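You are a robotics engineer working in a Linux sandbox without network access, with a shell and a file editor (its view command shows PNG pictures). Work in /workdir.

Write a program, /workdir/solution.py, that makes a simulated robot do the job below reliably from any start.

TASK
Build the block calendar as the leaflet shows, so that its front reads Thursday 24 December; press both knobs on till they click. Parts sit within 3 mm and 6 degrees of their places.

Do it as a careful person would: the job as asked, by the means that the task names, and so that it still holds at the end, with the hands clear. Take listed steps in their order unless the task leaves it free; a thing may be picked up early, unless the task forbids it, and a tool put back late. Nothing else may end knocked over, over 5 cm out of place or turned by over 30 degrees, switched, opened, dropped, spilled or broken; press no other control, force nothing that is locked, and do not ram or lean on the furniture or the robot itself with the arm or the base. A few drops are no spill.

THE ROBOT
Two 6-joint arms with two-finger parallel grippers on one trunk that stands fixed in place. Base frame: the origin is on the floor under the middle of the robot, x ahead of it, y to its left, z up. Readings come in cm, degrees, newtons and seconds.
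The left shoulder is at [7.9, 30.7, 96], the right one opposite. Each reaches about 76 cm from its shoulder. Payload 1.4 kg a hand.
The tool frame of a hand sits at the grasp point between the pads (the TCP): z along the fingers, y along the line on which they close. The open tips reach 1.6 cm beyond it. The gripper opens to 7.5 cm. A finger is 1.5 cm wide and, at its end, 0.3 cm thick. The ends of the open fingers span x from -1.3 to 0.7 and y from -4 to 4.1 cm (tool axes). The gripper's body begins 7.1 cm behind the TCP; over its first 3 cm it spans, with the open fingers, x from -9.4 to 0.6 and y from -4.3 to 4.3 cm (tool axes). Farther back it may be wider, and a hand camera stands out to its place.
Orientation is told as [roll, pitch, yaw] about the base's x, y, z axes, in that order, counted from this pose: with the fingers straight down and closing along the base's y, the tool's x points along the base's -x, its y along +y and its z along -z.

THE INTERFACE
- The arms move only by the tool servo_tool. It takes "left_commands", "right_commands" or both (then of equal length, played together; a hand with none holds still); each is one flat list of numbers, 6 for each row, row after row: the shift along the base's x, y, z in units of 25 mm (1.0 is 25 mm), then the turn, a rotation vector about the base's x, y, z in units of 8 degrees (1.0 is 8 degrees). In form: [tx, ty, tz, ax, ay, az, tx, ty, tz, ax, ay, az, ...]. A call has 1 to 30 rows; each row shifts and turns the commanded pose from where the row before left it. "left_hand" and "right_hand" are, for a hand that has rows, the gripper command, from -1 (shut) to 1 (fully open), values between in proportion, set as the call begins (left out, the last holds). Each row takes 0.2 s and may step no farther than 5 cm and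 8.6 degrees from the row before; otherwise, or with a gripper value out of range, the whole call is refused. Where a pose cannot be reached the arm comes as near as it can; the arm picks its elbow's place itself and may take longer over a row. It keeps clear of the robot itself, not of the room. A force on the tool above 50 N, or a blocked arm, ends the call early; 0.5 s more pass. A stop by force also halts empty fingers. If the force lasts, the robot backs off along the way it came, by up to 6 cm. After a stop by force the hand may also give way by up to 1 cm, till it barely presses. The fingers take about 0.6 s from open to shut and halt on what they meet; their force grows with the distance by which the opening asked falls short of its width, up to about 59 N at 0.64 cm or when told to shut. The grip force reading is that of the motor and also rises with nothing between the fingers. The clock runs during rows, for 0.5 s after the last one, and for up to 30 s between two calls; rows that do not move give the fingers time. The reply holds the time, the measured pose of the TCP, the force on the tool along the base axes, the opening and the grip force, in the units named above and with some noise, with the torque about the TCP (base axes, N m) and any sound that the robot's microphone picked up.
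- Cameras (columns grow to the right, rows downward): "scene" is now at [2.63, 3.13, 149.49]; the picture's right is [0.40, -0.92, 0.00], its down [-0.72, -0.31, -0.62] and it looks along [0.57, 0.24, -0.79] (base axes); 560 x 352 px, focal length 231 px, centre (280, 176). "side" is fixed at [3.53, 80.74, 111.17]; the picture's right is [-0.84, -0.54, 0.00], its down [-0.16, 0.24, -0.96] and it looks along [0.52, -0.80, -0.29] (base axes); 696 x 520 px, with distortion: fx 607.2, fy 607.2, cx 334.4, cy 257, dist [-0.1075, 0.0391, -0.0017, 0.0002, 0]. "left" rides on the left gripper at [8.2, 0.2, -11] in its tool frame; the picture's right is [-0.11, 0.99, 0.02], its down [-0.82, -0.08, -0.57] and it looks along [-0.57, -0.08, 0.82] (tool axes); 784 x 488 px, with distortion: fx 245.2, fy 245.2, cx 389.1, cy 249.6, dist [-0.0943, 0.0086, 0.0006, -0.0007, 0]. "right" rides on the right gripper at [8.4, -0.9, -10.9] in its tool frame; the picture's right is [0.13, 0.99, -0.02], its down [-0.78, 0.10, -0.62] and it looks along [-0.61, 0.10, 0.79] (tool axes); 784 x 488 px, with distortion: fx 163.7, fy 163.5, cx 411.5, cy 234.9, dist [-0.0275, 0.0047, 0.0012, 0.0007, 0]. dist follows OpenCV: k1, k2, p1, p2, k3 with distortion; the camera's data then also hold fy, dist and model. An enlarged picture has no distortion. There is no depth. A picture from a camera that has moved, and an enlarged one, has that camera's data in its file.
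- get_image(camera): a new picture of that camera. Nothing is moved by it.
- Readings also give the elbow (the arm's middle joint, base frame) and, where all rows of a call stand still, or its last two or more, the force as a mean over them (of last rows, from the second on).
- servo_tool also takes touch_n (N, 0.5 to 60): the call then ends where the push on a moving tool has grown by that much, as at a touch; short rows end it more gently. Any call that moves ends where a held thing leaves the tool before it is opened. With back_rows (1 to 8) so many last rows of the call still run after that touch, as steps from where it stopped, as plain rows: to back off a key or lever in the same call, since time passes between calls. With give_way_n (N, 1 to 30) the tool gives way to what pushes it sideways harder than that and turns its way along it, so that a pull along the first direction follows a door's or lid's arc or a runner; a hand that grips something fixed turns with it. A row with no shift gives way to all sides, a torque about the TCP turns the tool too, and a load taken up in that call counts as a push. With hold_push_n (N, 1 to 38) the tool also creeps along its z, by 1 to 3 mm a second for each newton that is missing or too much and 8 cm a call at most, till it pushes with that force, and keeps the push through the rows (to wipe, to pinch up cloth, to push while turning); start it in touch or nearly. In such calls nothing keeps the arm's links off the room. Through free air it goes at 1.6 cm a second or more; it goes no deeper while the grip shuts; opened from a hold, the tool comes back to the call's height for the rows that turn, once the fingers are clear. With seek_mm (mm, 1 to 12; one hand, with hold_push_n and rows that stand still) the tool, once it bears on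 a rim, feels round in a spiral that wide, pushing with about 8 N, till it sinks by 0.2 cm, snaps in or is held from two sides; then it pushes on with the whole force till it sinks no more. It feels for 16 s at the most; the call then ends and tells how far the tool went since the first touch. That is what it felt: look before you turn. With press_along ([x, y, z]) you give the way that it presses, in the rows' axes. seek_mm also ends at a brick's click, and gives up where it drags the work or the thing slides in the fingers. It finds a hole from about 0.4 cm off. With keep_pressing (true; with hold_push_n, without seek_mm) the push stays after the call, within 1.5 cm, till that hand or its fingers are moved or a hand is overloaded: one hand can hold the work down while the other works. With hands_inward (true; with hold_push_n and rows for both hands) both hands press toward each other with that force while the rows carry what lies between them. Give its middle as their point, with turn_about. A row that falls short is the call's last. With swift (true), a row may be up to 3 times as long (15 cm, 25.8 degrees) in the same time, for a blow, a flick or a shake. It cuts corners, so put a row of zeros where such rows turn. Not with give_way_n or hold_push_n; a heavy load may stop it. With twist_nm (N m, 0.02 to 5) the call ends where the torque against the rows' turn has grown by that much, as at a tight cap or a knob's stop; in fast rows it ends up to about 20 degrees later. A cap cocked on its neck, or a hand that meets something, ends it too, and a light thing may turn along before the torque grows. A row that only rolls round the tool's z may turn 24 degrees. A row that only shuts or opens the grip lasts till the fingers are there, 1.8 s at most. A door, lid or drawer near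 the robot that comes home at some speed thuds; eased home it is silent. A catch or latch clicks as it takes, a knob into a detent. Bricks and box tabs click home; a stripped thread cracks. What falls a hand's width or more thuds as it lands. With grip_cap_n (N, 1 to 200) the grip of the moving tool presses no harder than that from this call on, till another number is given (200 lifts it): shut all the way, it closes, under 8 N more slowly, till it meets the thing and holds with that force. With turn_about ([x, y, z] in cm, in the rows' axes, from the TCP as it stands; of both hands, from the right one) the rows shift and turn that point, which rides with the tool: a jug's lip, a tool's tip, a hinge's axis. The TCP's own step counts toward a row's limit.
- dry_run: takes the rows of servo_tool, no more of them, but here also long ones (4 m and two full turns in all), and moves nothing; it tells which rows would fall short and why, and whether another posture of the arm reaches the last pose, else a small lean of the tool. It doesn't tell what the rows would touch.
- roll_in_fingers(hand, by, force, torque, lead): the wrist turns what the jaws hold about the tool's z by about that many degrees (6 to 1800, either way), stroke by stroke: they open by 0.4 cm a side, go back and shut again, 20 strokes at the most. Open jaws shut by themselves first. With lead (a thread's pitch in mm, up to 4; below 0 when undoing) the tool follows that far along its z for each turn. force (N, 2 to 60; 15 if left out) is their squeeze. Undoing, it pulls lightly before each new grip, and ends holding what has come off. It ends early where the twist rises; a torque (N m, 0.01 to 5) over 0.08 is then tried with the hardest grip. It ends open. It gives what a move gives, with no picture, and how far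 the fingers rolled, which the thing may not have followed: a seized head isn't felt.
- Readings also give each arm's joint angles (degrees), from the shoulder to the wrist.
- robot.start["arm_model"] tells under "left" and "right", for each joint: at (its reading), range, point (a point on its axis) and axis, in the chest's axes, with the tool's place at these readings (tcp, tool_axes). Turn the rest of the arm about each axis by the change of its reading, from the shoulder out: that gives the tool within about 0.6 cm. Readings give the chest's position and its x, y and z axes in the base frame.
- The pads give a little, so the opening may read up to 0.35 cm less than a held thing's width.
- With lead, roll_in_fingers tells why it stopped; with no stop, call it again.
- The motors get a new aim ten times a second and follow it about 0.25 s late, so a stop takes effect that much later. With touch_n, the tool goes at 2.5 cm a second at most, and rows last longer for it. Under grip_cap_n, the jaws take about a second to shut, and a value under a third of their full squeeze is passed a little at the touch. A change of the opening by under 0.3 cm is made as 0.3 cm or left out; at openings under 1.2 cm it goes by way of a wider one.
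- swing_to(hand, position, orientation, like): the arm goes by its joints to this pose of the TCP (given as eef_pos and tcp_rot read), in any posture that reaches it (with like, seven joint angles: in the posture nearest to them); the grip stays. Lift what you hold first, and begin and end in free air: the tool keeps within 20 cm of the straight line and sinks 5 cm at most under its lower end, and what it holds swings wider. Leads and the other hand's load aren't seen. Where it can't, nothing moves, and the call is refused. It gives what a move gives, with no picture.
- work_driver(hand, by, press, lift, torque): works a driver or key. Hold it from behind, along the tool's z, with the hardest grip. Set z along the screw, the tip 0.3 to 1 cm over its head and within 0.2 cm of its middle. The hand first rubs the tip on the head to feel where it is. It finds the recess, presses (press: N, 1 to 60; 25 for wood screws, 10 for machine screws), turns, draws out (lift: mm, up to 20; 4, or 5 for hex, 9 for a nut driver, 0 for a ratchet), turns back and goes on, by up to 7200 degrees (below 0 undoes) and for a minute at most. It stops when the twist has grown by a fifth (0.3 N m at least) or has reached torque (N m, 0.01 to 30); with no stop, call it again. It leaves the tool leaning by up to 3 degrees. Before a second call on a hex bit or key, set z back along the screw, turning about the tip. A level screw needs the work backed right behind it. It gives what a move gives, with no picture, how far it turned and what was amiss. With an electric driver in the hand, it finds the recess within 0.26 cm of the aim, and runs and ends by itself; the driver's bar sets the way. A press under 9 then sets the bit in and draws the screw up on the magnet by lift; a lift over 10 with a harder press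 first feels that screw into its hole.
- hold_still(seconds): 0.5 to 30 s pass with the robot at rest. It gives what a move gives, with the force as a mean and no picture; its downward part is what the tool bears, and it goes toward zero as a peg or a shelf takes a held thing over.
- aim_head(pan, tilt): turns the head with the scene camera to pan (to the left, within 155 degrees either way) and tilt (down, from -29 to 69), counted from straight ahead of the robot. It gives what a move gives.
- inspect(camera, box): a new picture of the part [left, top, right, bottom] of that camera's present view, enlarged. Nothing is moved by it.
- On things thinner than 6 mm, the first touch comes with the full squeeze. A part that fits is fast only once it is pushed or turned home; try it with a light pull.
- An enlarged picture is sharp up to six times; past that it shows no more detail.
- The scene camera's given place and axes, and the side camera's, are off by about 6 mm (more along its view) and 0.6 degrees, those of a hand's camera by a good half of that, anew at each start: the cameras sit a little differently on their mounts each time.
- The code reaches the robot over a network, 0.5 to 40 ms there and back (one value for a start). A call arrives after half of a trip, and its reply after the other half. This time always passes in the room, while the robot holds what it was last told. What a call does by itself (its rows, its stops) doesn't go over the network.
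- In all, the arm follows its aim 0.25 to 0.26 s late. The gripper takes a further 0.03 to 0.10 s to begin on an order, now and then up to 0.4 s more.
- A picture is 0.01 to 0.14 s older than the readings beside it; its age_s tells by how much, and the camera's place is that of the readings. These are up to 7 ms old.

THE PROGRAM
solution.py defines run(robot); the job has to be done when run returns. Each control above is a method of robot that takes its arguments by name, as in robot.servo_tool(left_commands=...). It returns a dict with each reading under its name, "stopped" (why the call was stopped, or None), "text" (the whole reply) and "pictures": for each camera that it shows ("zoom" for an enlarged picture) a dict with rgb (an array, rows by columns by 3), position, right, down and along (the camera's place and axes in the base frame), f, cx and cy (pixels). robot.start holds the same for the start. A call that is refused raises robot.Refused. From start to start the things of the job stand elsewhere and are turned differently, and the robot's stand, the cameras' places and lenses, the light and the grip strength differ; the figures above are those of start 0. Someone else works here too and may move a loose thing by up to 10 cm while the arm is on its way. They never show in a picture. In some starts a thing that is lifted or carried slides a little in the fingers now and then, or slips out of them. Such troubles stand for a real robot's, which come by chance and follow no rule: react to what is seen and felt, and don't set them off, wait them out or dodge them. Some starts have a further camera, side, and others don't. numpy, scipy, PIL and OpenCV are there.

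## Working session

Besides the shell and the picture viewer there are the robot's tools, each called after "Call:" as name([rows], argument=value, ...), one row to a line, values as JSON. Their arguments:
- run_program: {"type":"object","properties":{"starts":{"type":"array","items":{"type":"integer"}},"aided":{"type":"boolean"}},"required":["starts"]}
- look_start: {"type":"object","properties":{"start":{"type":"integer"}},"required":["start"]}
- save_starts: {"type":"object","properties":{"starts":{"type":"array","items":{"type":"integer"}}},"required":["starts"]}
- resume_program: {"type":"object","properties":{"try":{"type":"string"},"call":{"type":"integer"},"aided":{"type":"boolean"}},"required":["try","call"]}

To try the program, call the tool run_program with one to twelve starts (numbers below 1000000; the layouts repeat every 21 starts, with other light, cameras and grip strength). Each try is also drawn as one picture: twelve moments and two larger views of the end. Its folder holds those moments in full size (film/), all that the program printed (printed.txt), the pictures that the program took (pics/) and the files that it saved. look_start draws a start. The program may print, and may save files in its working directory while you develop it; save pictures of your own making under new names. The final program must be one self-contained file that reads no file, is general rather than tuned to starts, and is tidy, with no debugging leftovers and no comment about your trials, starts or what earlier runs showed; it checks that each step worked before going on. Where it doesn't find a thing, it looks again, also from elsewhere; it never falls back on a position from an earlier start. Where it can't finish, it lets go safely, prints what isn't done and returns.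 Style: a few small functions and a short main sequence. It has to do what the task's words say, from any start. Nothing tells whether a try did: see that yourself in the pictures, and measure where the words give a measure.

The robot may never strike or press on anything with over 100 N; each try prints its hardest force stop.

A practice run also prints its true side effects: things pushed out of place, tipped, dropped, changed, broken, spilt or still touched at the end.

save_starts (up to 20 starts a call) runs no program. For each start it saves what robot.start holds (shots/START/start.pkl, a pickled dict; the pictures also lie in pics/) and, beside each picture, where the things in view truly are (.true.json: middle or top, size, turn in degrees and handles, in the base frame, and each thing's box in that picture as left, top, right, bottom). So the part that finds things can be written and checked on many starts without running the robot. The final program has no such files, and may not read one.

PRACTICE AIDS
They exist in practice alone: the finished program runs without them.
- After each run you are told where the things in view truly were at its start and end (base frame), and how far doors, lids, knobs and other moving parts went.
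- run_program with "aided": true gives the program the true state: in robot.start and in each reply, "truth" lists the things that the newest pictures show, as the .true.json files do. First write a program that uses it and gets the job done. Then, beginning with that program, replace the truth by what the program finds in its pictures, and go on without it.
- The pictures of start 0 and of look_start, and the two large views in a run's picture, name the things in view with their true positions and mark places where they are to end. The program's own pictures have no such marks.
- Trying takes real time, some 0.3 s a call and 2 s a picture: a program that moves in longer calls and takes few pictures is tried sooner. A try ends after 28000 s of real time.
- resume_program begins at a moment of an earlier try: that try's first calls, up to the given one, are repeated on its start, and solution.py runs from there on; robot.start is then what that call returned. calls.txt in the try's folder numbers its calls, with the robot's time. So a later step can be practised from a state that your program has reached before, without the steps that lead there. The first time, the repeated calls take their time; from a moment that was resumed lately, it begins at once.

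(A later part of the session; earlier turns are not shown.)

```bash
cd /workdir && cat build.py exp/dev.py
```

```text
import sys,glob
files=sorted(glob.glob('src/*.py'))+['exp/'+a+'.py' for a in sys.argv[1:]]
open('solution.py','w').write('\n\n\n'.join(open(f).read().strip('\n') for f in files)+'\n')
compile(open('solution.py').read(),'solution.py','exec')
# ---- development hooks
import time, pickle, traceback
np.seterr(invalid='ignore'); np.set_printoptions(precision=2, suppress=True, linewidth=200)
DBG = dict(n=0, img=None, t0=time.time())
def _flush():
    if DBG['img'] is not None: cv2.imwrite(f"v{DBG['n']:04d}.jpg", DBG['img'], [cv2.IMWRITE_JPEG_QUALITY, 88]); DBG['img'] = None
_snap = Bench.snap
def snap(self, eye, *a, **k):
    _flush(); v = _snap(self, eye, *a, **k); DBG['n'] = self.robot.calls
    DBG['img'] = (255*(v.rgb[..., ::-1]/255)**.75).astype(np.uint8); return v
Bench.snap = snap
_fit = fit_shape
def fit_shape(view, shape, prior, spread, hidden):
    f = _fit(view, shape, prior, spread, hidden); DBG['fit'] = f, prior, hidden; return f
def _dots(view, shape, T, hidden, col):
    o = Outline(view, shape, T, hidden)
    for u in view.pixels(apply(T, o.points)): cv2.circle(DBG['img'], tuple(int(round(a*8)) for a in u), 5, col, -1, cv2.LINE_AA, 3)
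_measure = Bench.measure
def measure(self, eye, view, part):
    prior, rates = self.sighting(eye, part); P = self.belief.spread.copy()
    r = _measure(self, eye, view, part); f, prior, hidden = DBG['fit']
    if f is not None:
        b = Belief(); b.spread = P; chi = b.weigh(rates, *weigh_fit(f, prior, view, part.shape))[2]; g = gap(prior, f.T)
        if DBG['img'] is not None:
            _dots(view, part.shape, f.T, hidden, (0, 255, 0) if r else (0, 0, 255))
            if not r: _dots(view, part.shape, prior, hidden, (255, 0, 0))
        print(f"      v{DBG['n']} {eye.name[0]} {part.kind.name:11s} {r} m{f.match:.2f} sh{f.share:.2f} chi{chi:.0f}", g[:3], np.degrees(g[3:]).round(1))
    return r
Bench.measure = measure
class Counted:
    def __init__(self, robot): self.r = robot; self.calls = 0; self.start = robot.start; self.Refused = robot.Refused
    def __getattr__(self, name):
        def call(**k):
            self.calls += 1; r = getattr(self.r, name)(**k)
            if r.get('stopped') or 'heard' in r['text']: print('  !!', self.calls, name, r.get('stopped'), [l for l in r['text'].split('\n') if not l.startswith(('left', 'right', 'chest', 'head', 'time'))])
            return r
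        return call
def _wrap(name):
    f = globals().get(name)
    if f is None: return
    def g(bench, *a, **k):
        t = time.time(); tag = [x.kind.name if isinstance(x, Part) else x.name for x in a if isinstance(x, (Part, Arm, Kind))]
        if not name.startswith('plan'): print(f"> {name} {tag} call {bench.robot.calls} t={t-DBG['t0']:.0f}")
        r = f(bench, *a, **k)
        if name.startswith('plan'):
            part = a[0] if a else bench.plinth
            if r is None or r.arm is None: print(f"> {name} {tag} -> {r and 'stay'}")
            else: print(f"> {name} {tag} {time.time()-t:.1f}s at", part.pose[:3, 3], 'up', part.pose[2, :3], r.arm.name, 'q', np.degrees(r.arm.chain.inverse(part.pose @ r.grip)[0]).round(), 'tilt', np.degrees(np.arccos(-(part.pose @ r.grip)[2, 2])).round(),
                        *(('home',) if r.release is None else ('to', r.release[:2, 3], 'up', r.release[2, :3], 'yaw', np.degrees(np.arctan2(r.rest[1, 0], r.rest[0, 0])).round(), 'tilt', np.degrees(np.arccos(-(r.release @ r.grip)[2, 2])).round())))
        return r
    globals()[name] = g
for _n in 'plan_part plan_plinth pick put_down seat survey drag peer free_hands'.split(): _wrap(_n)
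_in_place = in_place
def in_place(bench, part):
    r = _in_place(bench, part)
    if part in bench.built() and part.home:
        miss = gap(nearest_side(part, home_pose(bench, part.home), part.pose), part.pose); R = bench.plinth.pose[:3, :3]
        print('   in place?', r, part.kind.name, miss[:3] @ R, np.degrees(miss[3:] @ R).round(1))
    return r
_offset = offset
def offset(bench, part, T):
    r = _offset(bench, part, T); print('    offset', round(r, 2), gap(part.pose, T)[:3]); return r
_recognise = recognise
def recognise(bench, eye, part, points, *a):
    r = _recognise(bench, eye, part, points, *a)
    print('    recognise', eye.name[0], part.kind.name, len(points), *((part.pose[:3, 3], 'up', part.pose[2, :3]) if r else ('NOT FOUND',))); return r
_lower = Arm.lower
def lower(self, T):
    c = self.robot.calls; h = _lower(self, T); print(f'   lower {h:.2f} in {self.robot.calls-c} calls', gap(T, self.pose)[:2]); return h
Arm.lower = lower
_run = run
def run(robot):
    import sys
    out = sys.stdout; sys.stdout = open('log.txt', 'w', buffering=1)
    try: _run(Counted(robot))
    except Exception: traceback.print_exc(file=sys.stdout); print('CRASH')
    _flush(); print(f"real time {time.time()-DBG['t0']:.0f}"); sys.stdout = out
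    print(' | '.join(f'{n}x {l}' for l, n in collections.Counter(l.strip().replace('Setback: ', '')[:70] for l in open('log.txt') if not l.startswith(('>', '  '))).items())[-600:])
_send = Arm.send
def send(self, aims, **o):
    try: _send(self, aims, **o)
    finally:
        with open('moves.txt', 'a') as f: print(self.robot.calls, self.name[0], len(aims), 'p', self.pose[:3, 3], 'F', self.force.round(1), 'lead', np.degrees(aims[-1]-self.q).round(1), 'w', self.opening, file=f)
Arm.send = send
_let_go = let_go
def let_go(bench, arm, *a):
    print('   in hand', (inv(arm.pose) @ arm.held.pose)[:3, 3], 'low', round(bench.corners(arm.held)[:, 2].min()-bench.table, 2)); _let_go(bench, arm, *a)
_plan_drag = plan_drag
def plan_drag(bench, part):
    r = _plan_drag(bench, part); print('   drag', part.pose[:2, 3], r[0].name, 'by', r[2][:2, 3], 'tool z', r[1][:3, 2], 'y', r[1][:3, 1]); return r
def state(b):
    who=[None,*b.arms,b.plinth]
    return dict(x=b.belief.x,P=b.belief.spread,parts=[(p.T,who.index(p.carrier),p.home) for p in b.things],clutter=np.uint8(b.clutter),bare=b.bare,head=b.head.T,q=[a.q for a in b.arms],w=[a.opening for a in b.arms])
_doubt=Bench.doubt
def doubt(self): pickle.dump(state(self),open(f'state{self.robot.calls}.pkl','wb')); _doubt(self)
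Bench.doubt=doubt
```

```bash
cd /workdir; grep -n "Setback" runs/032_start*/log.txt; grep -n -B14 "something is in" runs/032_start25/log.txt | cut -c1-170 | tail -20; cat exp/seatstat.py; python3 exp/seatstat.py 032 | tail -50
```

```text
runs/032_start15/log.txt:546:Setback: the knob does not lie as it did
runs/032_start25/log.txt:568:Setback: something is in the left hand's way
runs/032_start33/log.txt:417:Setback: the knob does not lie as it did
runs/032_start34/log.txt:527:Setback: the month bar does not lie as it did
554-      v758 l plinth      True m0.93 sh0.25 chi0 [-0.03 -0.08 -0.01] [ 0.1 -0.1 -0. ]
555-      v758 l rail        True m0.89 sh0.49 chi0 [ 0.02  0.02 -0.03] [0.4 0.6 0.6]
556-      v758 l month bar   True m0.97 sh0.69 chi2 [ 0.02  0.05 -0.24] [ 1.5 -0.2 -0. ]
557-      v758 l weekday bar True m0.98 sh0.38 chi0 [ 0.02 -0.03 -0.  ] [-0.2 -0.1 -0. ]
558-      v758 l post        True m0.99 sh0.20 chi0 [ 0.    0.02 -0.05] [-0.5 -0.5  0. ]
559-      v758 l knob        True m0.85 sh0.85 chi0 [ 0.02  0.08 -0.15] [1.7 0.2 0.3]
560-    offset 0.25 [-0.19  0.13 -0.07]
561-      v759 l plinth      True m0.94 sh0.23 chi0 [-0.04  0.    0.01] [-0. -0. -0.]
562-      v759 l rail        True m0.87 sh0.51 chi0 [ 0.02  0.03 -0.06] [0.6 1.1 1.1]
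563-      v759 l month bar   True m0.95 sh0.69 chi1 [ 0.01  0.04 -0.18] [ 1.  -0.2 -0. ]
564-      v759 l weekday bar True m0.94 sh0.38 chi0 [ 0.01 -0.01  0.  ] [-0.5  0.2  0.2]
565-      v759 l post        True m0.99 sh0.19 chi0 [-0.    0.03 -0.06] [-0.3 -0.4  0.2]
566-      v759 l knob        True m0.83 sh0.85 chi0 [ 0.02  0.07 -0.13] [1.4 0.2 0.2]
567-    offset 0.27 [-0.22  0.13 -0.98]
568:Setback: something is in the left hand's way
import glob,re,sys,collections
rows=collections.defaultdict(list)
for f in sorted(sum([glob.glob(f'runs/{p}_start*/log.txt') for p in sys.argv[1:]],[])):
    kind=None;seat=False;cur=[]
    for l in open(f):
        m=re.match(r"> pick \['(.*?)'",l)
        if m: kind=m.group(1)
        if l.startswith('> seat'): seat=True;cur=[]
        elif l.startswith('>'): seat=False
        m=re.match(r"   lower (\S+) in (\d+) calls \[(.*)\]",l)
        if m and seat: cur.append(f"{m.group(1)}({','.join(m.group(3).split())})")
        m=re.match(r"   in place\? (\w+) .*?\[(.*?)\] \[(.*?)\]",l)
        if m and seat: rows[kind].append(f"{f[5:8]}/{f.split('start')[1].split('/')[0]:>3} {' '.join(cur):60s} {m.group(1)[0]} {' '.join(m.group(2).split())} | {' '.join(m.group(3).split())}"); seat=False
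for k,v in rows.items():
    print(k); print('\n'.join(v))
032/ 17 0.04(0.03,0.02)                                              T -0.02 0.03 0.03 | 0. 0.6 -0.
032/ 23 0.02(-0.05,-0.01)                                            T -0.07 0.05 0.05 | -0. 0.5 -0.1
032/ 24 3.97(0.02,0.14) 0.04(-0.01,0.05)                             T -0. -0.03 0.06 | -0.4 -0.4 0.3
032/ 25 0.03(-0.06,0.04)                                             T -0.04 -0.1 0.04 | -0. 0.5 -0.
032/ 33 -0.08(0.07,0.04)                                             T -0.04 0. 0.03 | -0.1 -0. 0.2
032/ 34 -0.08(-0.01,0.04)                                            T 0.02 0.03 0.03 | 0.3 0.1 -0.1
weekday bar
032/ 11 -0.23(0.07,0.01)                                             T 0.02 -0.05 -0.02 | -0.1 -0.3 0.
032/ 15 0.26(0.03,-0.21) -0.12(-0.12,-0.1)                           T -0.02 -0.07 0.01 | 0.8 -0.6 0.1
032/ 17 -0.09(0.09,0.01)                                             T 0.02 -0.07 0.02 | 0.3 -0.2 -0.1
032/ 23 -0.13(0.13,0.23)                                             T 0.03 -0.01 0.09 | 0.6 -1.3 -0.1
032/ 24 -0.13(0.16,0.07)                                             T 0. -0.05 0.01 | 1. 0.6 0.1
032/ 25 -0.17(-0.02,-0.12)                                           T 0.08 -0.05 -0.04 | -0.4 0.5 0.1
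032/ 33 -0.08(-0.07,-0.08)                                           T 0.06 -0.02 -0.1 | -1.2 1.1 0.2
032/ 34 -0.23(0.11,0.22)                                             T -0.02 -0.01 -0.06 | 0.4 0. 0.4
rail
032/ 11 -0.05(-0.01,0.03)                                            T -0.02 -0.02 0.01 | -0.5 -0. -0.1
032/ 15 -0.01(0.,0.02)                                               T 0. -0.01 0.13 | 0.2 -0.2 0.1
032/ 17 0.01(0.08,0.07)                                              T 0.04 -0. 0.1 | -1.1 0.3 -0.1
032/ 23 -0.01(0.11,0.05)                                             T 0.02 0. 0.21 | -0.1 1.1 0.1
032/ 24 -0.01(0.01,0.01)                                             T 0.03 0.02 0.14 | -0.5 -0.2 0.
032/ 25 0.01(0.05,0.04)                                              T -0.02 0.03 0.04 | 0.2 0.3 -0.1
032/ 33 2.19(0.17,0.05) 0.03(0.03,0.11)                              T -0.06 0.03 0.05 | -0.8 -0.2 -0.1
032/ 34 -0.11(0.06,0.07)                                             T 0.08 0.04 0.06 | -1. -0.1 0.1
knob
032/ 11 0.16(0.1,-0.17)                                              T -0.02 0.05 0.05 | -0. 0.1 -0.
032/ 11 0.14(-0.04,0.09)                                             T -0.07 -0.04 -0.04 | 0.5 0.2 0.
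032/ 15 0.23(0.02,-0.04)                                             T 0.02 -0.05 -0.02 | -0.1 0.2 0.1
032/ 15 0.12(0.07,0.03)                                              T -0. -0.09 -0.02 | 0.2 0.1 -0.1
032/ 17 0.03(0.05,-0.1)                                              T 0. -0. -0.02 | -0.4 -0.2 0.
032/ 17 -0.09(0.06,0.04)                                             T 0.05 -0.04 0.02 | -0.1 -0. 0.
032/ 23 0.13(-0.07,-0.05)                                            T 0.11 -0.08 -0.02 | -0.1 -0.2 -0.1
032/ 23 0.06(-0.03,-0.01)                                            T 0.06 -0.03 0.01 | 0.1 -0.1 0.
032/ 24 0.14(-0.08,0.09)                                             T -0.02 0.03 -0. | 0.2 -0.1 -0.
032/ 24 0.92(0.31,0.11) 0.10(-0.06,0.09)                             T -0.07 -0.02 0.03 | -0.4 0.2 -0.1
032/ 25 0.21(0.01,0.03)                                              T -0.07 -0.07 -0.02 | -0.1 0.1 -0.
032/ 25 0.19(-0.08,0.08)                                             T -0.02 -0.02 -0.01 | -0.2 0.1 -0.1
032/ 33 0.07(0.02,-0.01)                                             T -0.01 -0.02 0.03 | -0.1 0.4 -0.1
032/ 33 0.06(-0.08,0.02)                                             T 0. -0.01 0.03 | -0. 0.1 0.
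032/ 34 -0.01(-0.03,-0.06)                                           T 0.08 -0.02 0.03 | 0.4 0.1 -0.1
032/ 34 0.05(0.13,-0.01)                                             T 0.02 -0.05 -0.01 | 0.2 -0. -0.1
month bar
032/ 11 0.02(0.03,0.04)                                              T -0.1 0.06 -0.01 | -0.4 0.7 0.2
032/ 15 0.07(-0.09,0.02)                                             T -0.05 0.03 -0.21 | 0.1 1.2 0.
032/ 17 0.49(0.08,0.11) 0.17(0.05,0.09)                              T -0.03 -0. 0.23 | -0.2 -1.6 0.5
032/ 23 0.04(-0.07,0.18)                                             T -0.05 0.07 -0.02 | 0.2 -0.6 -0.1
032/ 24 0.01(0.09,-0.09)                                             T 0.01 0.02 0.13 | 0.3 -0.6 0.1
032/ 25 0.06(-0.02,0.)                                               T -0.02 -0. 0.11 | -0.7 0.9 -0.1
032/ 33 0.28(0.1,-0.1) 0.15(0.08,-0.13)                              T -0.17 0.05 0.05 | 4.4 -0.6 0.
032/ 34 0.01(0.11,0.12)                                              T -0.02 0.14 0.11 | 0.1 -1. 0.1
```

```bash
cd /workdir && cat src/i_survey.py src/j_plan.py
```

```text
# ---------------------------------------------------------------- mapping the table and finding the parts

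OPPONENTS = np.float32([(1, 0, 0), (-1, -1, 1), (0, 1, 0)])     # from red, green, blue to redder, bluer, brighter


def likeness(colours, kind):
    return np.exp(-norm((colours - kind.colour) / (0.2 + abs(kind.colour[0]) / 3, 0.45, 0.8)) ** 2)


def area(x, y):
    """The cells of the map within these ranges."""
    return footprint(box(x, y, 1).corners) > 0


def mosaic(bench, eye, tiles):
    """The logarithms of the colours and the strength of the edges on the table's plane, two pixels to a cell."""
    image = np.zeros((2 * GRID[0], 2 * GRID[1], 4), np.float32)
    for tile in tiles:
        points = np.insert(tile.corners[::2, :2], 2, bench.table, 1)
        view = bench.snap(eye, points, 8)
        logs = np.log(view.smooth + 8)
        edges = np.hypot(*np.gradient(logs - cv2.GaussianBlur(logs, (0, 0), 1.5), axis=(0, 1))).mean(-1)
        pixels = view.pixels(apply(inv(eye.camera(bench.belief.x)), points))
        warp = cv2.getPerspectiveTransform(np.float32(pixels), np.float32(2 * (points[:, 1::-1] - CORNER[::-1]) / CELL - 0.5))
        cv2.warpPerspective(np.dstack([logs, cv2.GaussianBlur(edges, (0, 0), 0.8)]), warp, image.shape[1::-1],
                            image, borderMode=cv2.BORDER_TRANSPARENT)
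    return image


class TopView:
    """The table as a camera shows it, on the cells of the map. Most of the seed's cells have to be bare table."""

    def __init__(self, bench, eye, tiles, seed):
        self.bench, self.eye = bench, eye.camera(bench.belief.x)[:3, 3]
        image = mosaic(bench, eye, tiles)
        seed = seed.repeat(2, 0).repeat(2, 1) & image.any(-1)
        usual = np.median(image[seed], 0)
        colours = (image - usual)[..., :3] @ OPPONENTS
        like = (norm(cv2.medianBlur(colours, 5)[..., :2]) < 0.065) & (colours[..., 2] > -0.9)
        even = like & (image[..., 3] < 0.002 + 2.2 * usual[3])
        labels = ndimage.label(ndimage.binary_opening(even, np.ones((11, 11))))[0]
        table = labels == 1 + np.bincount(labels[seed], minlength=2)[1:].argmax()
        table = ndimage.binary_dilation(table, None, 20, ndimage.binary_opening(even, np.ones((3, 3))))
        self.colours, self.bare = colours[::2, ::2], ndimage.binary_dilation(table, np.ones((3, 3)), 2, like)[::2, ::2]
        if not self.bare.any():
            raise Trouble("the table does not show")
        self.top = ndimage.binary_erosion(footprint(place_of(np.argwhere(self.bare))), iterations=2)

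    def strange(self, margin):
        """The cells that show neither the bare table nor a known part."""
        hidden = np.zeros(GRID, np.uint8)
        for part in self.bench.known():
            for solid in part.shape.solids:
                rays = apply(self.bench.sized(part.pose), solid.corners) - self.eye
                hidden |= footprint(self.eye + rays * (self.bench.table - self.eye[2]) / rays[:, 2:])
        return self.top & ~self.bare & ~ndimage.binary_dilation(hidden, iterations=margin)

    def candidates(self, kind):
        """Places amid bare table where a patch of the kind's colour shows."""
        strange, size = self.strange(2), kind.shape.size.max()
        around = cv2.blur(np.float32(self.top & ~strange), (int((size + 8) / CELL),) * 2)
        return patches(self.bench, self.eye, kind, strange * likeness(self.colours, kind), around - 0.9 / size)

    def large(self, margin):
        """Where other things of some size show, and where they may stand out over the table's edge."""
        standing = ndimage.binary_opening(self.strange(margin), np.ones((3, 3)))
        things = ndimage.label(standing)[0]
        large = ndimage.binary_dilation(np.bincount(things.ravel(), standing.ravel())[things] * CELL ** 2 > 20, None, margin)
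        return large | ndimage.binary_dilation(large, iterations=20) & ~self.top

    def columns(self):
        """How high small things can be: as high as a column can rise with no bare table showing behind it."""
        standing, heights = ndimage.binary_opening(self.strange(3), np.ones((3, 3))), np.zeros(GRID)
        foot = tuple(((self.eye[:2] - CORNER) / CELL)[::-1])
        for height in range(1, 7):
            heights[standing] = height
            warp = cv2.getRotationMatrix2D(foot, 0, 1 - height / (self.eye[2] - self.bench.table))
            standing &= cv2.warpAffine(np.uint8(self.bare), warp, GRID[::-1]) == 0
        return heights


def overview(bench):
    tiles = [box((x - 17, x + 17), (y - 17, y + 17), 1) for x in (66, 35) for y in (-54, 54, -18, 18)]
    return TopView(bench, bench.head, tiles, area((30, 66), 60))


def map_clutter(bench, top):
    """How high other things may be; large ones count as tall. The parked hands see what the shoulders hide."""
    large = top.large(3)
    heights = np.where(large, TALLEST, top.columns())
    for arm, side in zip(bench.arms, (1, -1)):
        flank = side * 36, side * 84
        heights[area((0, 22), (side * 48, side * 84))] = TALLEST
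        clear, seed = area((0, 31), flank) & (heights == TALLEST), top.bare & area((0, 50), (side * 44, side * 84))
        if seed.sum() * CELL ** 2 > 60:
            with contextlib.suppress(Trouble):
                clear &= ~TopView(bench, arm, [box((-20, 50), (side * 25, side * 84), 1)], seed).large(8)
        heights[clear] = 0
    return heights


def patches(bench, eye, kind, like, trust):
    """Where parts of this kind would lie to give these patches on the map, the likeliest first."""
    merit = cv2.GaussianBlur(like, (0, 0), kind.shape.size.max() / 4 / CELL)
    merit *= (merit == ndimage.maximum_filter(merit, 7)) * trust
    cells = np.argwhere(merit > 0.01)
    points = np.insert(place_of(cells[np.argsort(-merit[tuple(cells.T)])[:6]]), 2, bench.table, 1)
    return points + (eye - points) * kind.shape.size[2] / 2 / (eye[2] - bench.table)


def lying_poses(bench, part, point):
    """The poses, unlike in their outlines, in which the part can lie on the table at this point."""
    rests = np.array([*part.kind.rests, *(pose(turn=rad(turn)) for turn in part.kind.tumbles)])
    poses = bench.grounded(part, pose(point) @ (spins(24) @ rests[:, None]).reshape(-1, 4, 4))
    unlike = {frozenset(map(tuple, (bench.corners(part, T) + 0.001).round(1))): T for T in poses[::-1]}
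    return list(unlike.values())


def likeliest(bench, eye, view, shape, poses, shifts, count):
    """Of all the poses with all the shifts, those at which the shape's lines lie nearest to the view's edges."""
    camera, ranking = inv(eye.camera(bench.belief.x)), []
    for T in poses:
        seen = camera @ T
        seen[:3, 3] /= bench.scale
        outline = Outline(view, shape, seen, lambda points: np.zeros(len(points), bool))
        if outline.share > 0.5:
            points = apply(seen, outline.points[outline.few]) + (shifts @ camera[:3, :3].T / bench.scale)[:, None]
            costs = outline.misfit(view.pixels(points), (0.2 + shape.size.max() / 30) * view.f / seen[2, 3])
            ranking.append((costs.min(), pose(shifts[costs.argmin()]) @ T))
    return [T for _, T in sorted(ranking, key=lambda entry: entry[0])[:count]]


def against_table(view, colours):
    """Colours compared with that of the table, which fills most of the view."""
    return np.log((colours + 8) / (np.percentile(view.smooth[::6, ::6], 65, (0, 1)) + 8)) @ OPPONENTS


def colour_seen(view, shape, T, hidden):
    corners = shape.solids[0].corners
    inside = apply(T, np.random.default_rng(0).dirichlet(np.full(len(corners), 3 / len(corners)), 600) @ corners)
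    inside = inside[np.argsort(hidden(inside), kind="stable")[:120]]
    return against_table(view, np.median(sample(view.smooth, view.pixels(inside)), 0))


def lattice(reach):
    return np.array(list(itertools.product(*[np.arange(-reach, reach + 0.1, 0.25)] * 2, [0])))


def convincing(bench, eye, view, part, fit):
    """Whether the lines, the colour and the print all speak for the part."""
    lettering, hidden = part.shape.lettering, bench.screen(eye, part)
    return (fit.share > 0.3 and fit.match > SURE_MATCH and not bench.overlaps(part)
            and likeness(colour_seen(view, part.shape, fit.T, hidden), part.kind) > 0.08
            and (not lettering or read_print(view, lettering, fit.T, hidden).max() > LEGIBLE))


def recognise(bench, eye, part, points, reach=3.0):
    """Looks for the part near each of the points, lying on the table in any way. Tells whether it was found."""
    finds, count = [], 5 if eye is bench.head else 10
    for point in points:
        view = bench.snap(eye, point + box(*[part.shape.size.max() + 2 * reach] * 2, 4).corners)
        for T in likeliest(bench, eye, view, part.shape, lying_poses(bench, part, point), lattice(reach), count):
            bench.suppose(eye, part, T)
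            fit = bench.fit(eye, view, part)
            if fit and convincing(bench, eye, view, part, fit):
                lines = part.shape.lines(inv(fit.T)[:3, 3])[2].sum() * fit.share
                finds.append((fit.match * lines ** 0.3, fit.match, T, view))
        if any(find[1] > 0.88 for find in finds):
            break
    if finds:
        _, _, T, view = max(finds, key=lambda find: find[0])
        bench.suppose(eye, part, T)
    if not finds or not bench.measure(eye, view, part):
        part.T = None
    return part.T is not None


def hidden_candidates(bench, arm, kind, bare):
    """Places that the scene camera does not see bare and where the hand's camera sees the kind's colour."""
    camera = arm.camera(bench.belief.x)
    view = bench.snap(arm, apply(camera, box(30, 20, (12, 13)).corners))
    points = apply(inv(camera), np.insert(place_of(np.moveaxis(np.indices(GRID), 0, -1)), 2, bench.table, -1))
    like = likeness(against_table(view, sample(view.smooth, view.pixels(points))), kind)
    return patches(bench, camera[:3, 3], kind, like * (view.shows(points) & ~bare & (norm(points) < 45)), 0.2)


def find_in_hand(bench, arm):
    """Measures how the held part sits, even if it has slid or turned between the pads. Tells whether it was seen."""
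    part = arm.held
    if bench.look(arm, [part]):
        return True
    view = bench.snap(arm, part.pose[:3, 3] + box(*[part.shape.size.max() + 3] * 3).corners)
    poses = moved(part.pose, np.outer(rad(np.arange(-42, 43, 6)), np.append((0, 0, 0), arm.pose[:3, 1])))
    for T in likeliest(bench, arm, view, part.shape, poses, lattice(2) @ arm.pose[:3, [0, 2, 1]].T, 3):
        before, part.T = part.T, moved(inv(arm.pose) @ T, -bench.belief.x[part.slot])
        bench.belief.loosen(part.slot, part.upset())
        if bench.measure(arm, view, part):
            return True
        part.T = before
    return False
# ---------------------------------------------------------------- planning grips and places

HOVER = 4.5         # how far above a grip or a place the hand stops to look
HANDLING = 4.0      # what one more pick and place costs in a plan

Move = collections.namedtuple("Move", "arm grip width release rest")


def grips_of(bench, kind):
    """Tool poses in the part's axes at which the hand can hold it, with their widths and risks."""
    found = []
    for (axis, point, width, risk), side in itertools.product(kind.grips, (-1, 1)):
        T = pose(np.multiply(point, bench.scale))
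        ahead = X if axis[2] else -Z
        T[:3, :3] = np.stack([np.cross(side * axis, ahead), side * axis, ahead], 1)
        grips = T @ pose(turn=np.outer(rad(np.arange(0, 360, 7.5)), Y)) @ pose((-0.1, 0, -kind.depth))
        hand = apply(grips, hand_balls(width * bench.scale + 0.6)[0]) / bench.scale
        fits = apply(bench.sized(inv(grips)), kind.shape.corners)[..., 2].min(-1) > -5.3
        fits &= kind.shape.distance(hand).min(-1) > 0.2
        found += [(grip, width * bench.scale, risk) for grip in grips[fits]]
    return [np.array(column) for column in zip(*found)]


def wide(width):
    """How far the fingers open to take a thing of this width."""
    return np.minimum(width + 1.6, 7.5)


def strain(bench, space, tools, widths):
    """For each arm, how awkward it is to come down to these tool poses; infinite where it cannot."""
    costs = np.full((len(bench.arms), *tools.shape[:-2]), np.inf)
    widths = np.broadcast_to(widths, tools.shape[:-2])
    middles, radii = hand_balls(0)
    radii = radii + 0.06 * norm(middles * (1, 0, 1) - (0, 0, 1.6))
    for width in np.unique(widths):
        chosen = (widths == width) & (tools[..., 2, 2] < -0.3)
        low = (tools[chosen][:, 2, :3] @ hand_balls(width + 0.4)[0].T - radii).min(-1) + tools[chosen][:, 2, 3]
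        chosen[chosen] = low > bench.table + 0.03
        T = tools[chosen]
        for arm, cost in zip(bench.arms, costs):
            if len(T):
                q, room = arm.solve(T)
                room = np.minimum(room, arm.solve(above(T, HOVER))[1])
                clear = np.zeros(len(T))
                if (room > rad(6)).any():
                    clear[room > rad(6)] = space.clearance(arm, q[room > rad(6)], wide(width))
                awkward = 2 * (1 + T[:, 2, 2]) + 3 * np.exp(-np.maximum(room, 0) / rad(10)) + 3 * np.exp(-clear / 0.6)
                cost[chosen] = np.where(clear > 0.2, awkward + 0.2 * np.abs(q[:, 5]) + np.abs(T[:, 2, 1]), np.inf)
    return costs


def grip_costs(bench, space, kind, poses, grips, widths):
    """The strain of each grip (arms, poses, grips), on the best of the part's like sides, and which that is."""
    grips = spins(kind.symmetry)[:, None] @ grips
    costs = np.concatenate([strain(bench, space, some[:, None, None] @ grips, widths)
                            for some in np.array_split(poses, 1 + len(poses) * grips.size // 2000000)], 1)
    return costs.min(2), costs.argmin(2)


def elbow_room(bench, space):
    """For each cell of the map, how far it is from things and from the end of the bare table."""
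    return np.minimum(space.field[0], cv2.distanceTransform(np.uint8(bench.bare), cv2.DIST_L2, 5) * CELL)


def spare_room(bench, room, part, poses):
    """How much bare table the part has round it at these poses."""
    points = np.concatenate([part.shape.edges[::3, 0], part.shape.solids[0].corners])
    cells = ((apply(bench.sized(poses), points)[..., :2] - CORNER) / CELL).astype(int)
    return room[tuple(np.moveaxis(np.clip(cells, 0, np.subtract(GRID, 1)), -1, 0))].min(-1)


def free_spots(bench, room, radius, count, apart):
    """Places with this much bare table round them, the handiest first."""
    cells = np.argwhere(room > radius)
    points = place_of(cells)
    reach = np.array([norm(points - arm.chain.points[0, :2]) for arm in bench.arms])
    merit = np.minimum(room[tuple(cells.T)], radius + 5) - 0.4 * np.abs(reach.min(0) - 38) - 0.25 * reach.max(0)
    merit[points[:, 0] < 24] = -np.inf
    spots = []
    while len(spots) < count and np.isfinite(merit).any():
        spots.append(np.append(points[merit.argmax()], 0))
        merit[norm(points - spots[-1][:2]) < apart] = -np.inf
    return np.array(spots).reshape(-1, 3)


def home_pose(bench, home):
    return bench.plinth.pose @ pose(np.multiply(home, bench.scale))


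def seat_pose(bench, kind, home):
    """The pose in which the part is let go at its place."""
    edge = pose(-kind.shape.size * (0, 0.5, 0.5) * bench.scale)
    return home_pose(bench, home) @ edge @ pose(turn=rad(kind.home_lean) * X) @ inv(edge)


def plan_part(bench, part, home):
    """The first move of the easiest way home, by way of the table if need be. Its release is None if it gets there."""
    kind, space = part.kind, Space(bench, [part])
    grips, widths, risks = grips_of(bench, kind)
    taking, sides = grip_costs(bench, Space(bench, bench.built()) if part.carrier else space, kind, part.pose[None], grips, widths)
    seats = pose(np.outer((0, kind.entry), Z)) @ seat_pose(bench, kind, home)
    seating = grip_costs(bench, Space(bench, [part, *bench.built()]), kind, seats, grips, widths)[0].max(1)
    square = (np.abs(grips[:, 1, 1]) > 0.9) & (grips[:, 2, 2] < -0.9) & (risks == 0)
    seating += np.where(square, 20 * (1 + grips[:, 2, 2]), np.inf)
    onward, releases = seating, [None]
    spots = free_spots(bench, elbow_room(bench, space), norm(kind.shape.size[:2]) / 2 + 1.5, 10, 7)
    if (taking[:, 0] + seating).min() > HANDLING + 2 and len(spots):
        leans = pose(turn=rad([0 * X, *kind.leans, *np.negative(kind.leans)]))
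        turned_at = (pose(spots)[:, None] @ spins(12)).reshape(-1, 1, 1, 4, 4)
        releases = bench.grounded(part, turned_at @ leans @ kind.rests[:, None]).reshape(-1, len(leans), 4, 4)
        costs = np.concatenate([strain(bench, space, some[:, :, None] @ grips, widths)
                                for some in np.split(releases, len(spots))], 1)
        extra = HANDLING + risks + 7 * norm(gap(leans[0], leans))[:, None] ** 2
        for _ in range(3):
            by_table = costs + extra + (costs[:, :, 0] + onward[:, None]).min((0, 2))[:, None, None]
            onward = np.minimum(seating, by_table.min((1, 2)))
    total = taking[:, 0] + onward + bench.whim(onward.shape)
    if not np.isfinite(total.min()):
        return None
    a, g = np.unravel_index(total.argmin(), total.shape)
    side = spins(kind.symmetry)[sides[a, 0, g]]
    if seating[a, g] <= onward[a, g]:
        return Move(bench.arms[a], side @ grips[g], widths[g], None, None)
    spot, lean = np.unravel_index(by_table[a, :, :, g].argmin(), releases.shape[:2])
    return Move(bench.arms[a], side @ grips[g], widths[g], releases[spot, lean] @ inv(side), releases[spot, 0] @ inv(side))


def site_costs(bench, space, sites):
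    """How hard it is to build on the plinth at these poses. It is best if both arms reach and it faces the robot."""
    seats = [seat_pose(bench, part.kind, home) @ pose(part.kind.depth * Z)
             for part in (bench.parts[1], bench.parts[5], bench.parts[7]) for home in part.kind.homes]
    tools = sites[:, None, None] @ (inv(bench.plinth.pose) @ seats)[:, None] @ spins(2) @ pose(turn=np.pi * Y)
    costs = strain(bench, space, tools, 4.2).min(3).max(2)
    return 3 * costs.min(0) + 3 * np.minimum(costs.max(0), 3.5) + (1 - sites[:, 0, 1])


def plan_plinth(bench):
    """The move that brings the plinth to the best site. Its arm is None if the plinth stands well as it is."""
    part, space = bench.plinth, Space(bench, [bench.plinth])
    grips, widths, risks = grips_of(bench, part.kind)
    taking = grip_costs(bench, space, part.kind, part.pose[None], grips, widths)[0]
    taking += risks + bench.whim(taking.shape)
    room = elbow_room(bench, space)
    sites = bench.grounded(part, (pose(free_spots(bench, room, 5.5, 60, 3))[:, None] @ spins(24)).reshape(-1, 4, 4))
    spare = spare_room(bench, room, part, sites)
    sites, spare = sites[spare > 1.5], spare[spare > 1.5]
    building = site_costs(bench, Space(bench, bench.parts), np.concatenate([[part.pose], sites]))
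    total = taking + grip_costs(bench, space, part.kind, sites, grips, widths)[0]
    total = 0.5 * total + (building[1:] + 6 * np.exp(-spare / 2))[:, None]
    if np.isfinite(building[0]) and building[0] < total.min(initial=np.inf) + 2:
        return Move(None, None, None, None, None)
    if not np.isfinite(total.min(initial=np.inf)):
        return None
    a, site, g = np.unravel_index(total.argmin(), total.shape)
    return Move(bench.arms[a], grips[g], widths[g], sites[site], sites[site])


def tools_at(tips, back=0.0):
    """For each place of the fingertips, tool poses that lean every way and stand so far back from it."""
    leans = np.array([20 * Y, 35 * Y, 25 * X, 40 * X, 50 * X, 57 * X])
    leans = pose(turn=rad([0 * X, *leans, *-leans]))
    tools = spins(24)[:, None] @ leans @ pose((-0.3, 0, 1.6 + back), np.pi * Y)
    return pose(tips)[..., None, :, :] @ tools.reshape(-1, 4, 4)


def least(costs, lack):
    """The index of the least cost."""
    if not np.isfinite(costs).any():
        raise Trouble(lack)
    return np.unravel_index(costs.argmin(), costs.shape)


def plan_drag(bench, part):
    """The drag through its middle after which the part is easiest to take: the arm, its first pose and the shift."""
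    space, middle = Space(bench, [part]), part.pose[:3, 3]
    contacts, along = Solid(bench.corners(part)).outline(middle + 1e3 * Z, 80)
    contacts[:, 2], ways = bench.table + 0.6, unit((middle - contacts) * (1, 1, 0))
    square = np.abs(dot(ways, along)) < 0.6
    tools = tools_at((contacts - 1.1 * ways)[square])
    hooking = strain(bench, space, tools, 0.0)
    easiest = np.hstack(np.argsort(hooking + bench.whim(hooking.shape))[..., :6])
    tools = np.take_along_axis(tools, easiest[..., None, None], 1)
    shifts = pose(ways[square, None] * np.arange(0, 11, 2)[:, None])
    dragging = np.maximum.accumulate(strain(bench, space, shifts[:, :, None] @ tools[:, None], 0.0), 2)
    ends = shifts @ part.pose
    spare = spare_room(bench, elbow_room(bench, space), part, ends)
    taking = grip_costs(bench, space, part.kind, ends.reshape(-1, 4, 4), *grips_of(bench, part.kind)[:2])[0].min((0, 2))
    reach = np.min([norm(ends[..., :2, 3] - arm.chain.points[0, :2]) for arm in bench.arms], 0)
    outcome = np.minimum(taking, 6).reshape(reach.shape) + 5 * np.exp(-spare)
    outcome += 0.6 * np.maximum(reach - 40, 0) + 0.1 * norm(ends[..., :2, 3] - (40, 0))
    useless = (outcome >= outcome[0, 0]) | (reach > max(reach[0, 0], 52))
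    useless |= np.minimum.accumulate(spare, 1) < min(spare[0, 0], 0.5)
    a, way, length, tool = least(0.4 * dragging + np.where(useless, np.inf, outcome)[..., None],
                                 f"neither hand gets at the {part.kind.name}")
    return bench.arms[a], tools[way, tool], shifts[way, length]


def plan_setting_aside(bench, arm):
    """The handiest pose on the table for the part that the hand holds."""
    part, space = arm.held, Space(bench)
    spots = free_spots(bench, elbow_room(bench, space), part.shape.size.max() / 2 + 1.5, 20, 6)
    rests = bench.grounded(part, (pose(spots)[:, None, None] @ spins(12)[:, None] @ part.kind.rests).reshape(-1, 4, 4))
    costs = strain(bench, space, holding_at(arm, rests), arm.opening)[bench.arms.index(arm)]
    return rests[least(costs, f"there is no room for the {part.kind.name}")]


def holding_at(arm, T):
    """The tool pose that brings the held part to this pose."""
    return T @ inv(arm.held.pose) @ arm.pose


def route(bench, arm, goal):
    """Postures that take the arm and what it holds to the goal, clear of all things."""
    chain, chance, space = arm.chain, np.random.default_rng(0), Space(bench)
    ends = np.array([arm.q, goal])
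    lifts = np.repeat([0, 3, 6, 10, 15, 22, 30], 20)
    vias = chain.inverse(pose(lifts[:, None, None] * Z) @ chain.forward(ends))[0]
    stray = np.tile(np.linspace(0, 1, 20), 7)[:, None, None] * chance.random((len(vias), 2, 1))
    vias += stray * ((PARKED - vias) * (0, 1, 1, 1, 1, 0) + chance.normal(size=vias.shape) * rad([15, 8, 8, 8, 8, 30]))
    vias = np.clip(vias, chain.limits[:, 0] + rad([5, 5, 30, 5, 5, 5]), chain.limits[:, 1] - rad(5))
    stops = np.concatenate([np.broadcast_to(arm.q, (len(vias), 1, 6)), vias, np.broadcast_to(goal, (len(vias), 1, 6))], 1)
    q = np.concatenate([np.linspace(stops[:, k], stops[:, k + 1], count, axis=1) for k, count in enumerate((12, 36, 12))], 1)
    middles, radii = arm.balls(q, arm.opening)
    tools = chain.forward(q)
    if arm.held:
        load = apply(inv(arm.pose), bench.corners(arm.held))
        load = chance.dirichlet(np.full(len(load), 0.6 / len(load)), 60) @ load
        middles, radii = np.concatenate([middles, apply(tools, load)], -2), np.append(radii, np.full(len(load), 0.3))
    clear = (np.minimum(space.distance(middles), middles[..., 2] - bench.table) - radii).min(-1)
    tips = tools[..., :3, 3]
    wanted = np.minimum(2.5, np.minimum(*(clear[:, [k]] + 0.3 * norm(tips - tips[:, [k]]) for k in (0, -1))))
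    lack = np.maximum(wanted - clear, 0).max(1)
    best = np.argmin(norm(np.diff(stops, axis=1)).sum(1) + 4 * lack)
    if lack[best] > 1.8:
        raise Trouble(f"the {arm.name} arm has no clear way")
    return stops[best, 1:]
```

```bash
cd /workdir && awk '$1>=745 && $1<=772' runs/032_start25/moves.txt; grep -n "Setback" runs/029_start10/log.txt; grep -B8 "something is in" runs/029_start10/log.txt | cut -c1-150 | head -12
```

```text
745 l 13 p [42.88 22.15 81.68] F [-4.   1.1 -0.1] lead [-0.6  0.8 -0.3  0.3 -0.8 -0.7] w 3.57
747 l 3 p [42.73 22.08 79.05] F [-3.1  0.   2.6] lead [-0.3  0.9  0.4 -0.4 -0.4  0.2] w 3.57
749 l 3 p [42.77 22.19 77.17] F [0.5 0.3 1.8] lead [-0.2  1.   0.5 -0.6 -0.   0.2] w 3.57
751 l 1 p [42.69 22.18 77.1 ] F [-1.2  0.1  1.7] lead [-0.2  0.6  0.2 -0.7 -0.1  0.4] w 3.57
752 l 2 p [42.7  22.19 77.09] F [ 0.6 -0.6 -0.2] lead [ 0.   0.  -0.1  0.2  0.   0. ] w 1.89
753 l 8 p [42.62 22.18 81.28] F [ 0.3 -0.9 -3. ] lead [-0.  -1.1 -0.8  0.9  0.1 -0.1] w 1.85
755 l 22 p [33.75 -9.18 89.67] F [-1.9  2.8  0.6] lead [ 0.3  1.2 -0.7 -0.2 -0.4 -0.2] w 1.85
757 l 6 p [34.09 -9.55 86.43] F [ 1.  -0.7  1.4] lead [0.4 0.6 0.5 0.  0.4 0.1] w 1.85
760 l 2 p [34.08 -9.46 85.71] F [ 1.  -0.6 -0.3] lead [ 0.1 -0.9  1.4 -1.1 -0.5 -0.3] w 1.85
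761 l 1 p [33.84 -9.38 85.06] F [ 2.5 -2.8  0.5] lead [ 0.2 -0.8 -0.2  0.1 -0.2 -0.1] w 1.85
762 l 1 p [33.92 -9.32 85.25] F [-1.8  2.8 -1.7] lead [ 0.1 -0.6 -0.6  0.5 -0.3 -0.1] w 1.85
763 l 1 p [34.07 -9.82 85.88] F [ 2.9 -4.7  0.1] lead [ 0.1 -0.8  0.9 -0.3 -0.2 -0.1] w 1.85
764 l 2 p [33.83 -9.18 84.98] F [ 3.5 -6.2  1.4] lead [ 0.1 -0.5 -0.7  0.2 -0.1 -0. ] w 1.85
765 l 1 p [33.79 -9.31 85.41] F [-3.1  3.2 -0.8] lead [ 0.2  0.3 -0.6  0.1  0.2  0.1] w 1.85
766 l 1 p [34.15 -9.82 86.02] F [ 3.1 -3.4  0.4] lead [ 0.1  0.   1.  -0.7 -0.  -0. ] w 1.85
768 l 2 p [34.   -9.61 85.94] F [-0.9  0.3  1.3] lead [ 0.1 -0.   0.  -0.5  0.   0. ] w 1.85
769 l 5 p [33.7  -9.04 89.55] F [-3.3  4.  -1.6] lead [-0.1  1.4 -3.6  1.5  0.  -0.1] w 1.85
770 l 22 p [34.65 15.04 81.96] F [-0.5 -0.8  1.1] lead [-0.8  1.9  0.  -0.8 -0.2  0.1] w 1.85
772 l 5 p [35.06 14.94 77.83] F [ 0.5 -2.8  0.5] lead [-0.1  0.3  1.3 -0.9 -0.  -0.5] w 1.85
150:Setback: something is in the left hand's way
      v216 s month bar   True m0.96 sh1.00 chi0 [ 0.01 -0.    0.03] [0.  0.1 0.1]
      v217 s post holder True m0.85 sh1.00 chi0 [-0.02 -0.04  0.18] [0.1 0.1 0.2]
> plan_part ['red cube'] 4.4s at [ 37.19 -16.41  75.84] up [ 0. -1. -0.] left q [ 44.  78.  34.  62.  38. -82.] tilt 53.0 to [43.4 37.4] up [0. 0. 1.]
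> pick ['red cube'] call 225 t=181
      v229 l green cube  True m0.86 sh1.00 chi2 [-0.2   0.23  0.39] [-0.2 -0.5  0.2]
      v230 l red cube    True m0.97 sh1.00 chi2 [-0.14  0.03  0.08] [ 0.2 -0.6  0.1]
      v233 l red cube    True m0.96 sh1.00 chi4 [ 0.1   0.24 -0.03] [ 0.1 -0.3  0.4]
      v236 l red cube    True m0.86 sh1.00 chi1 [-0.09 -0.1  -0.02] [-0.  -0.4 -0.2]
Setback: something is in the left hand's way
```

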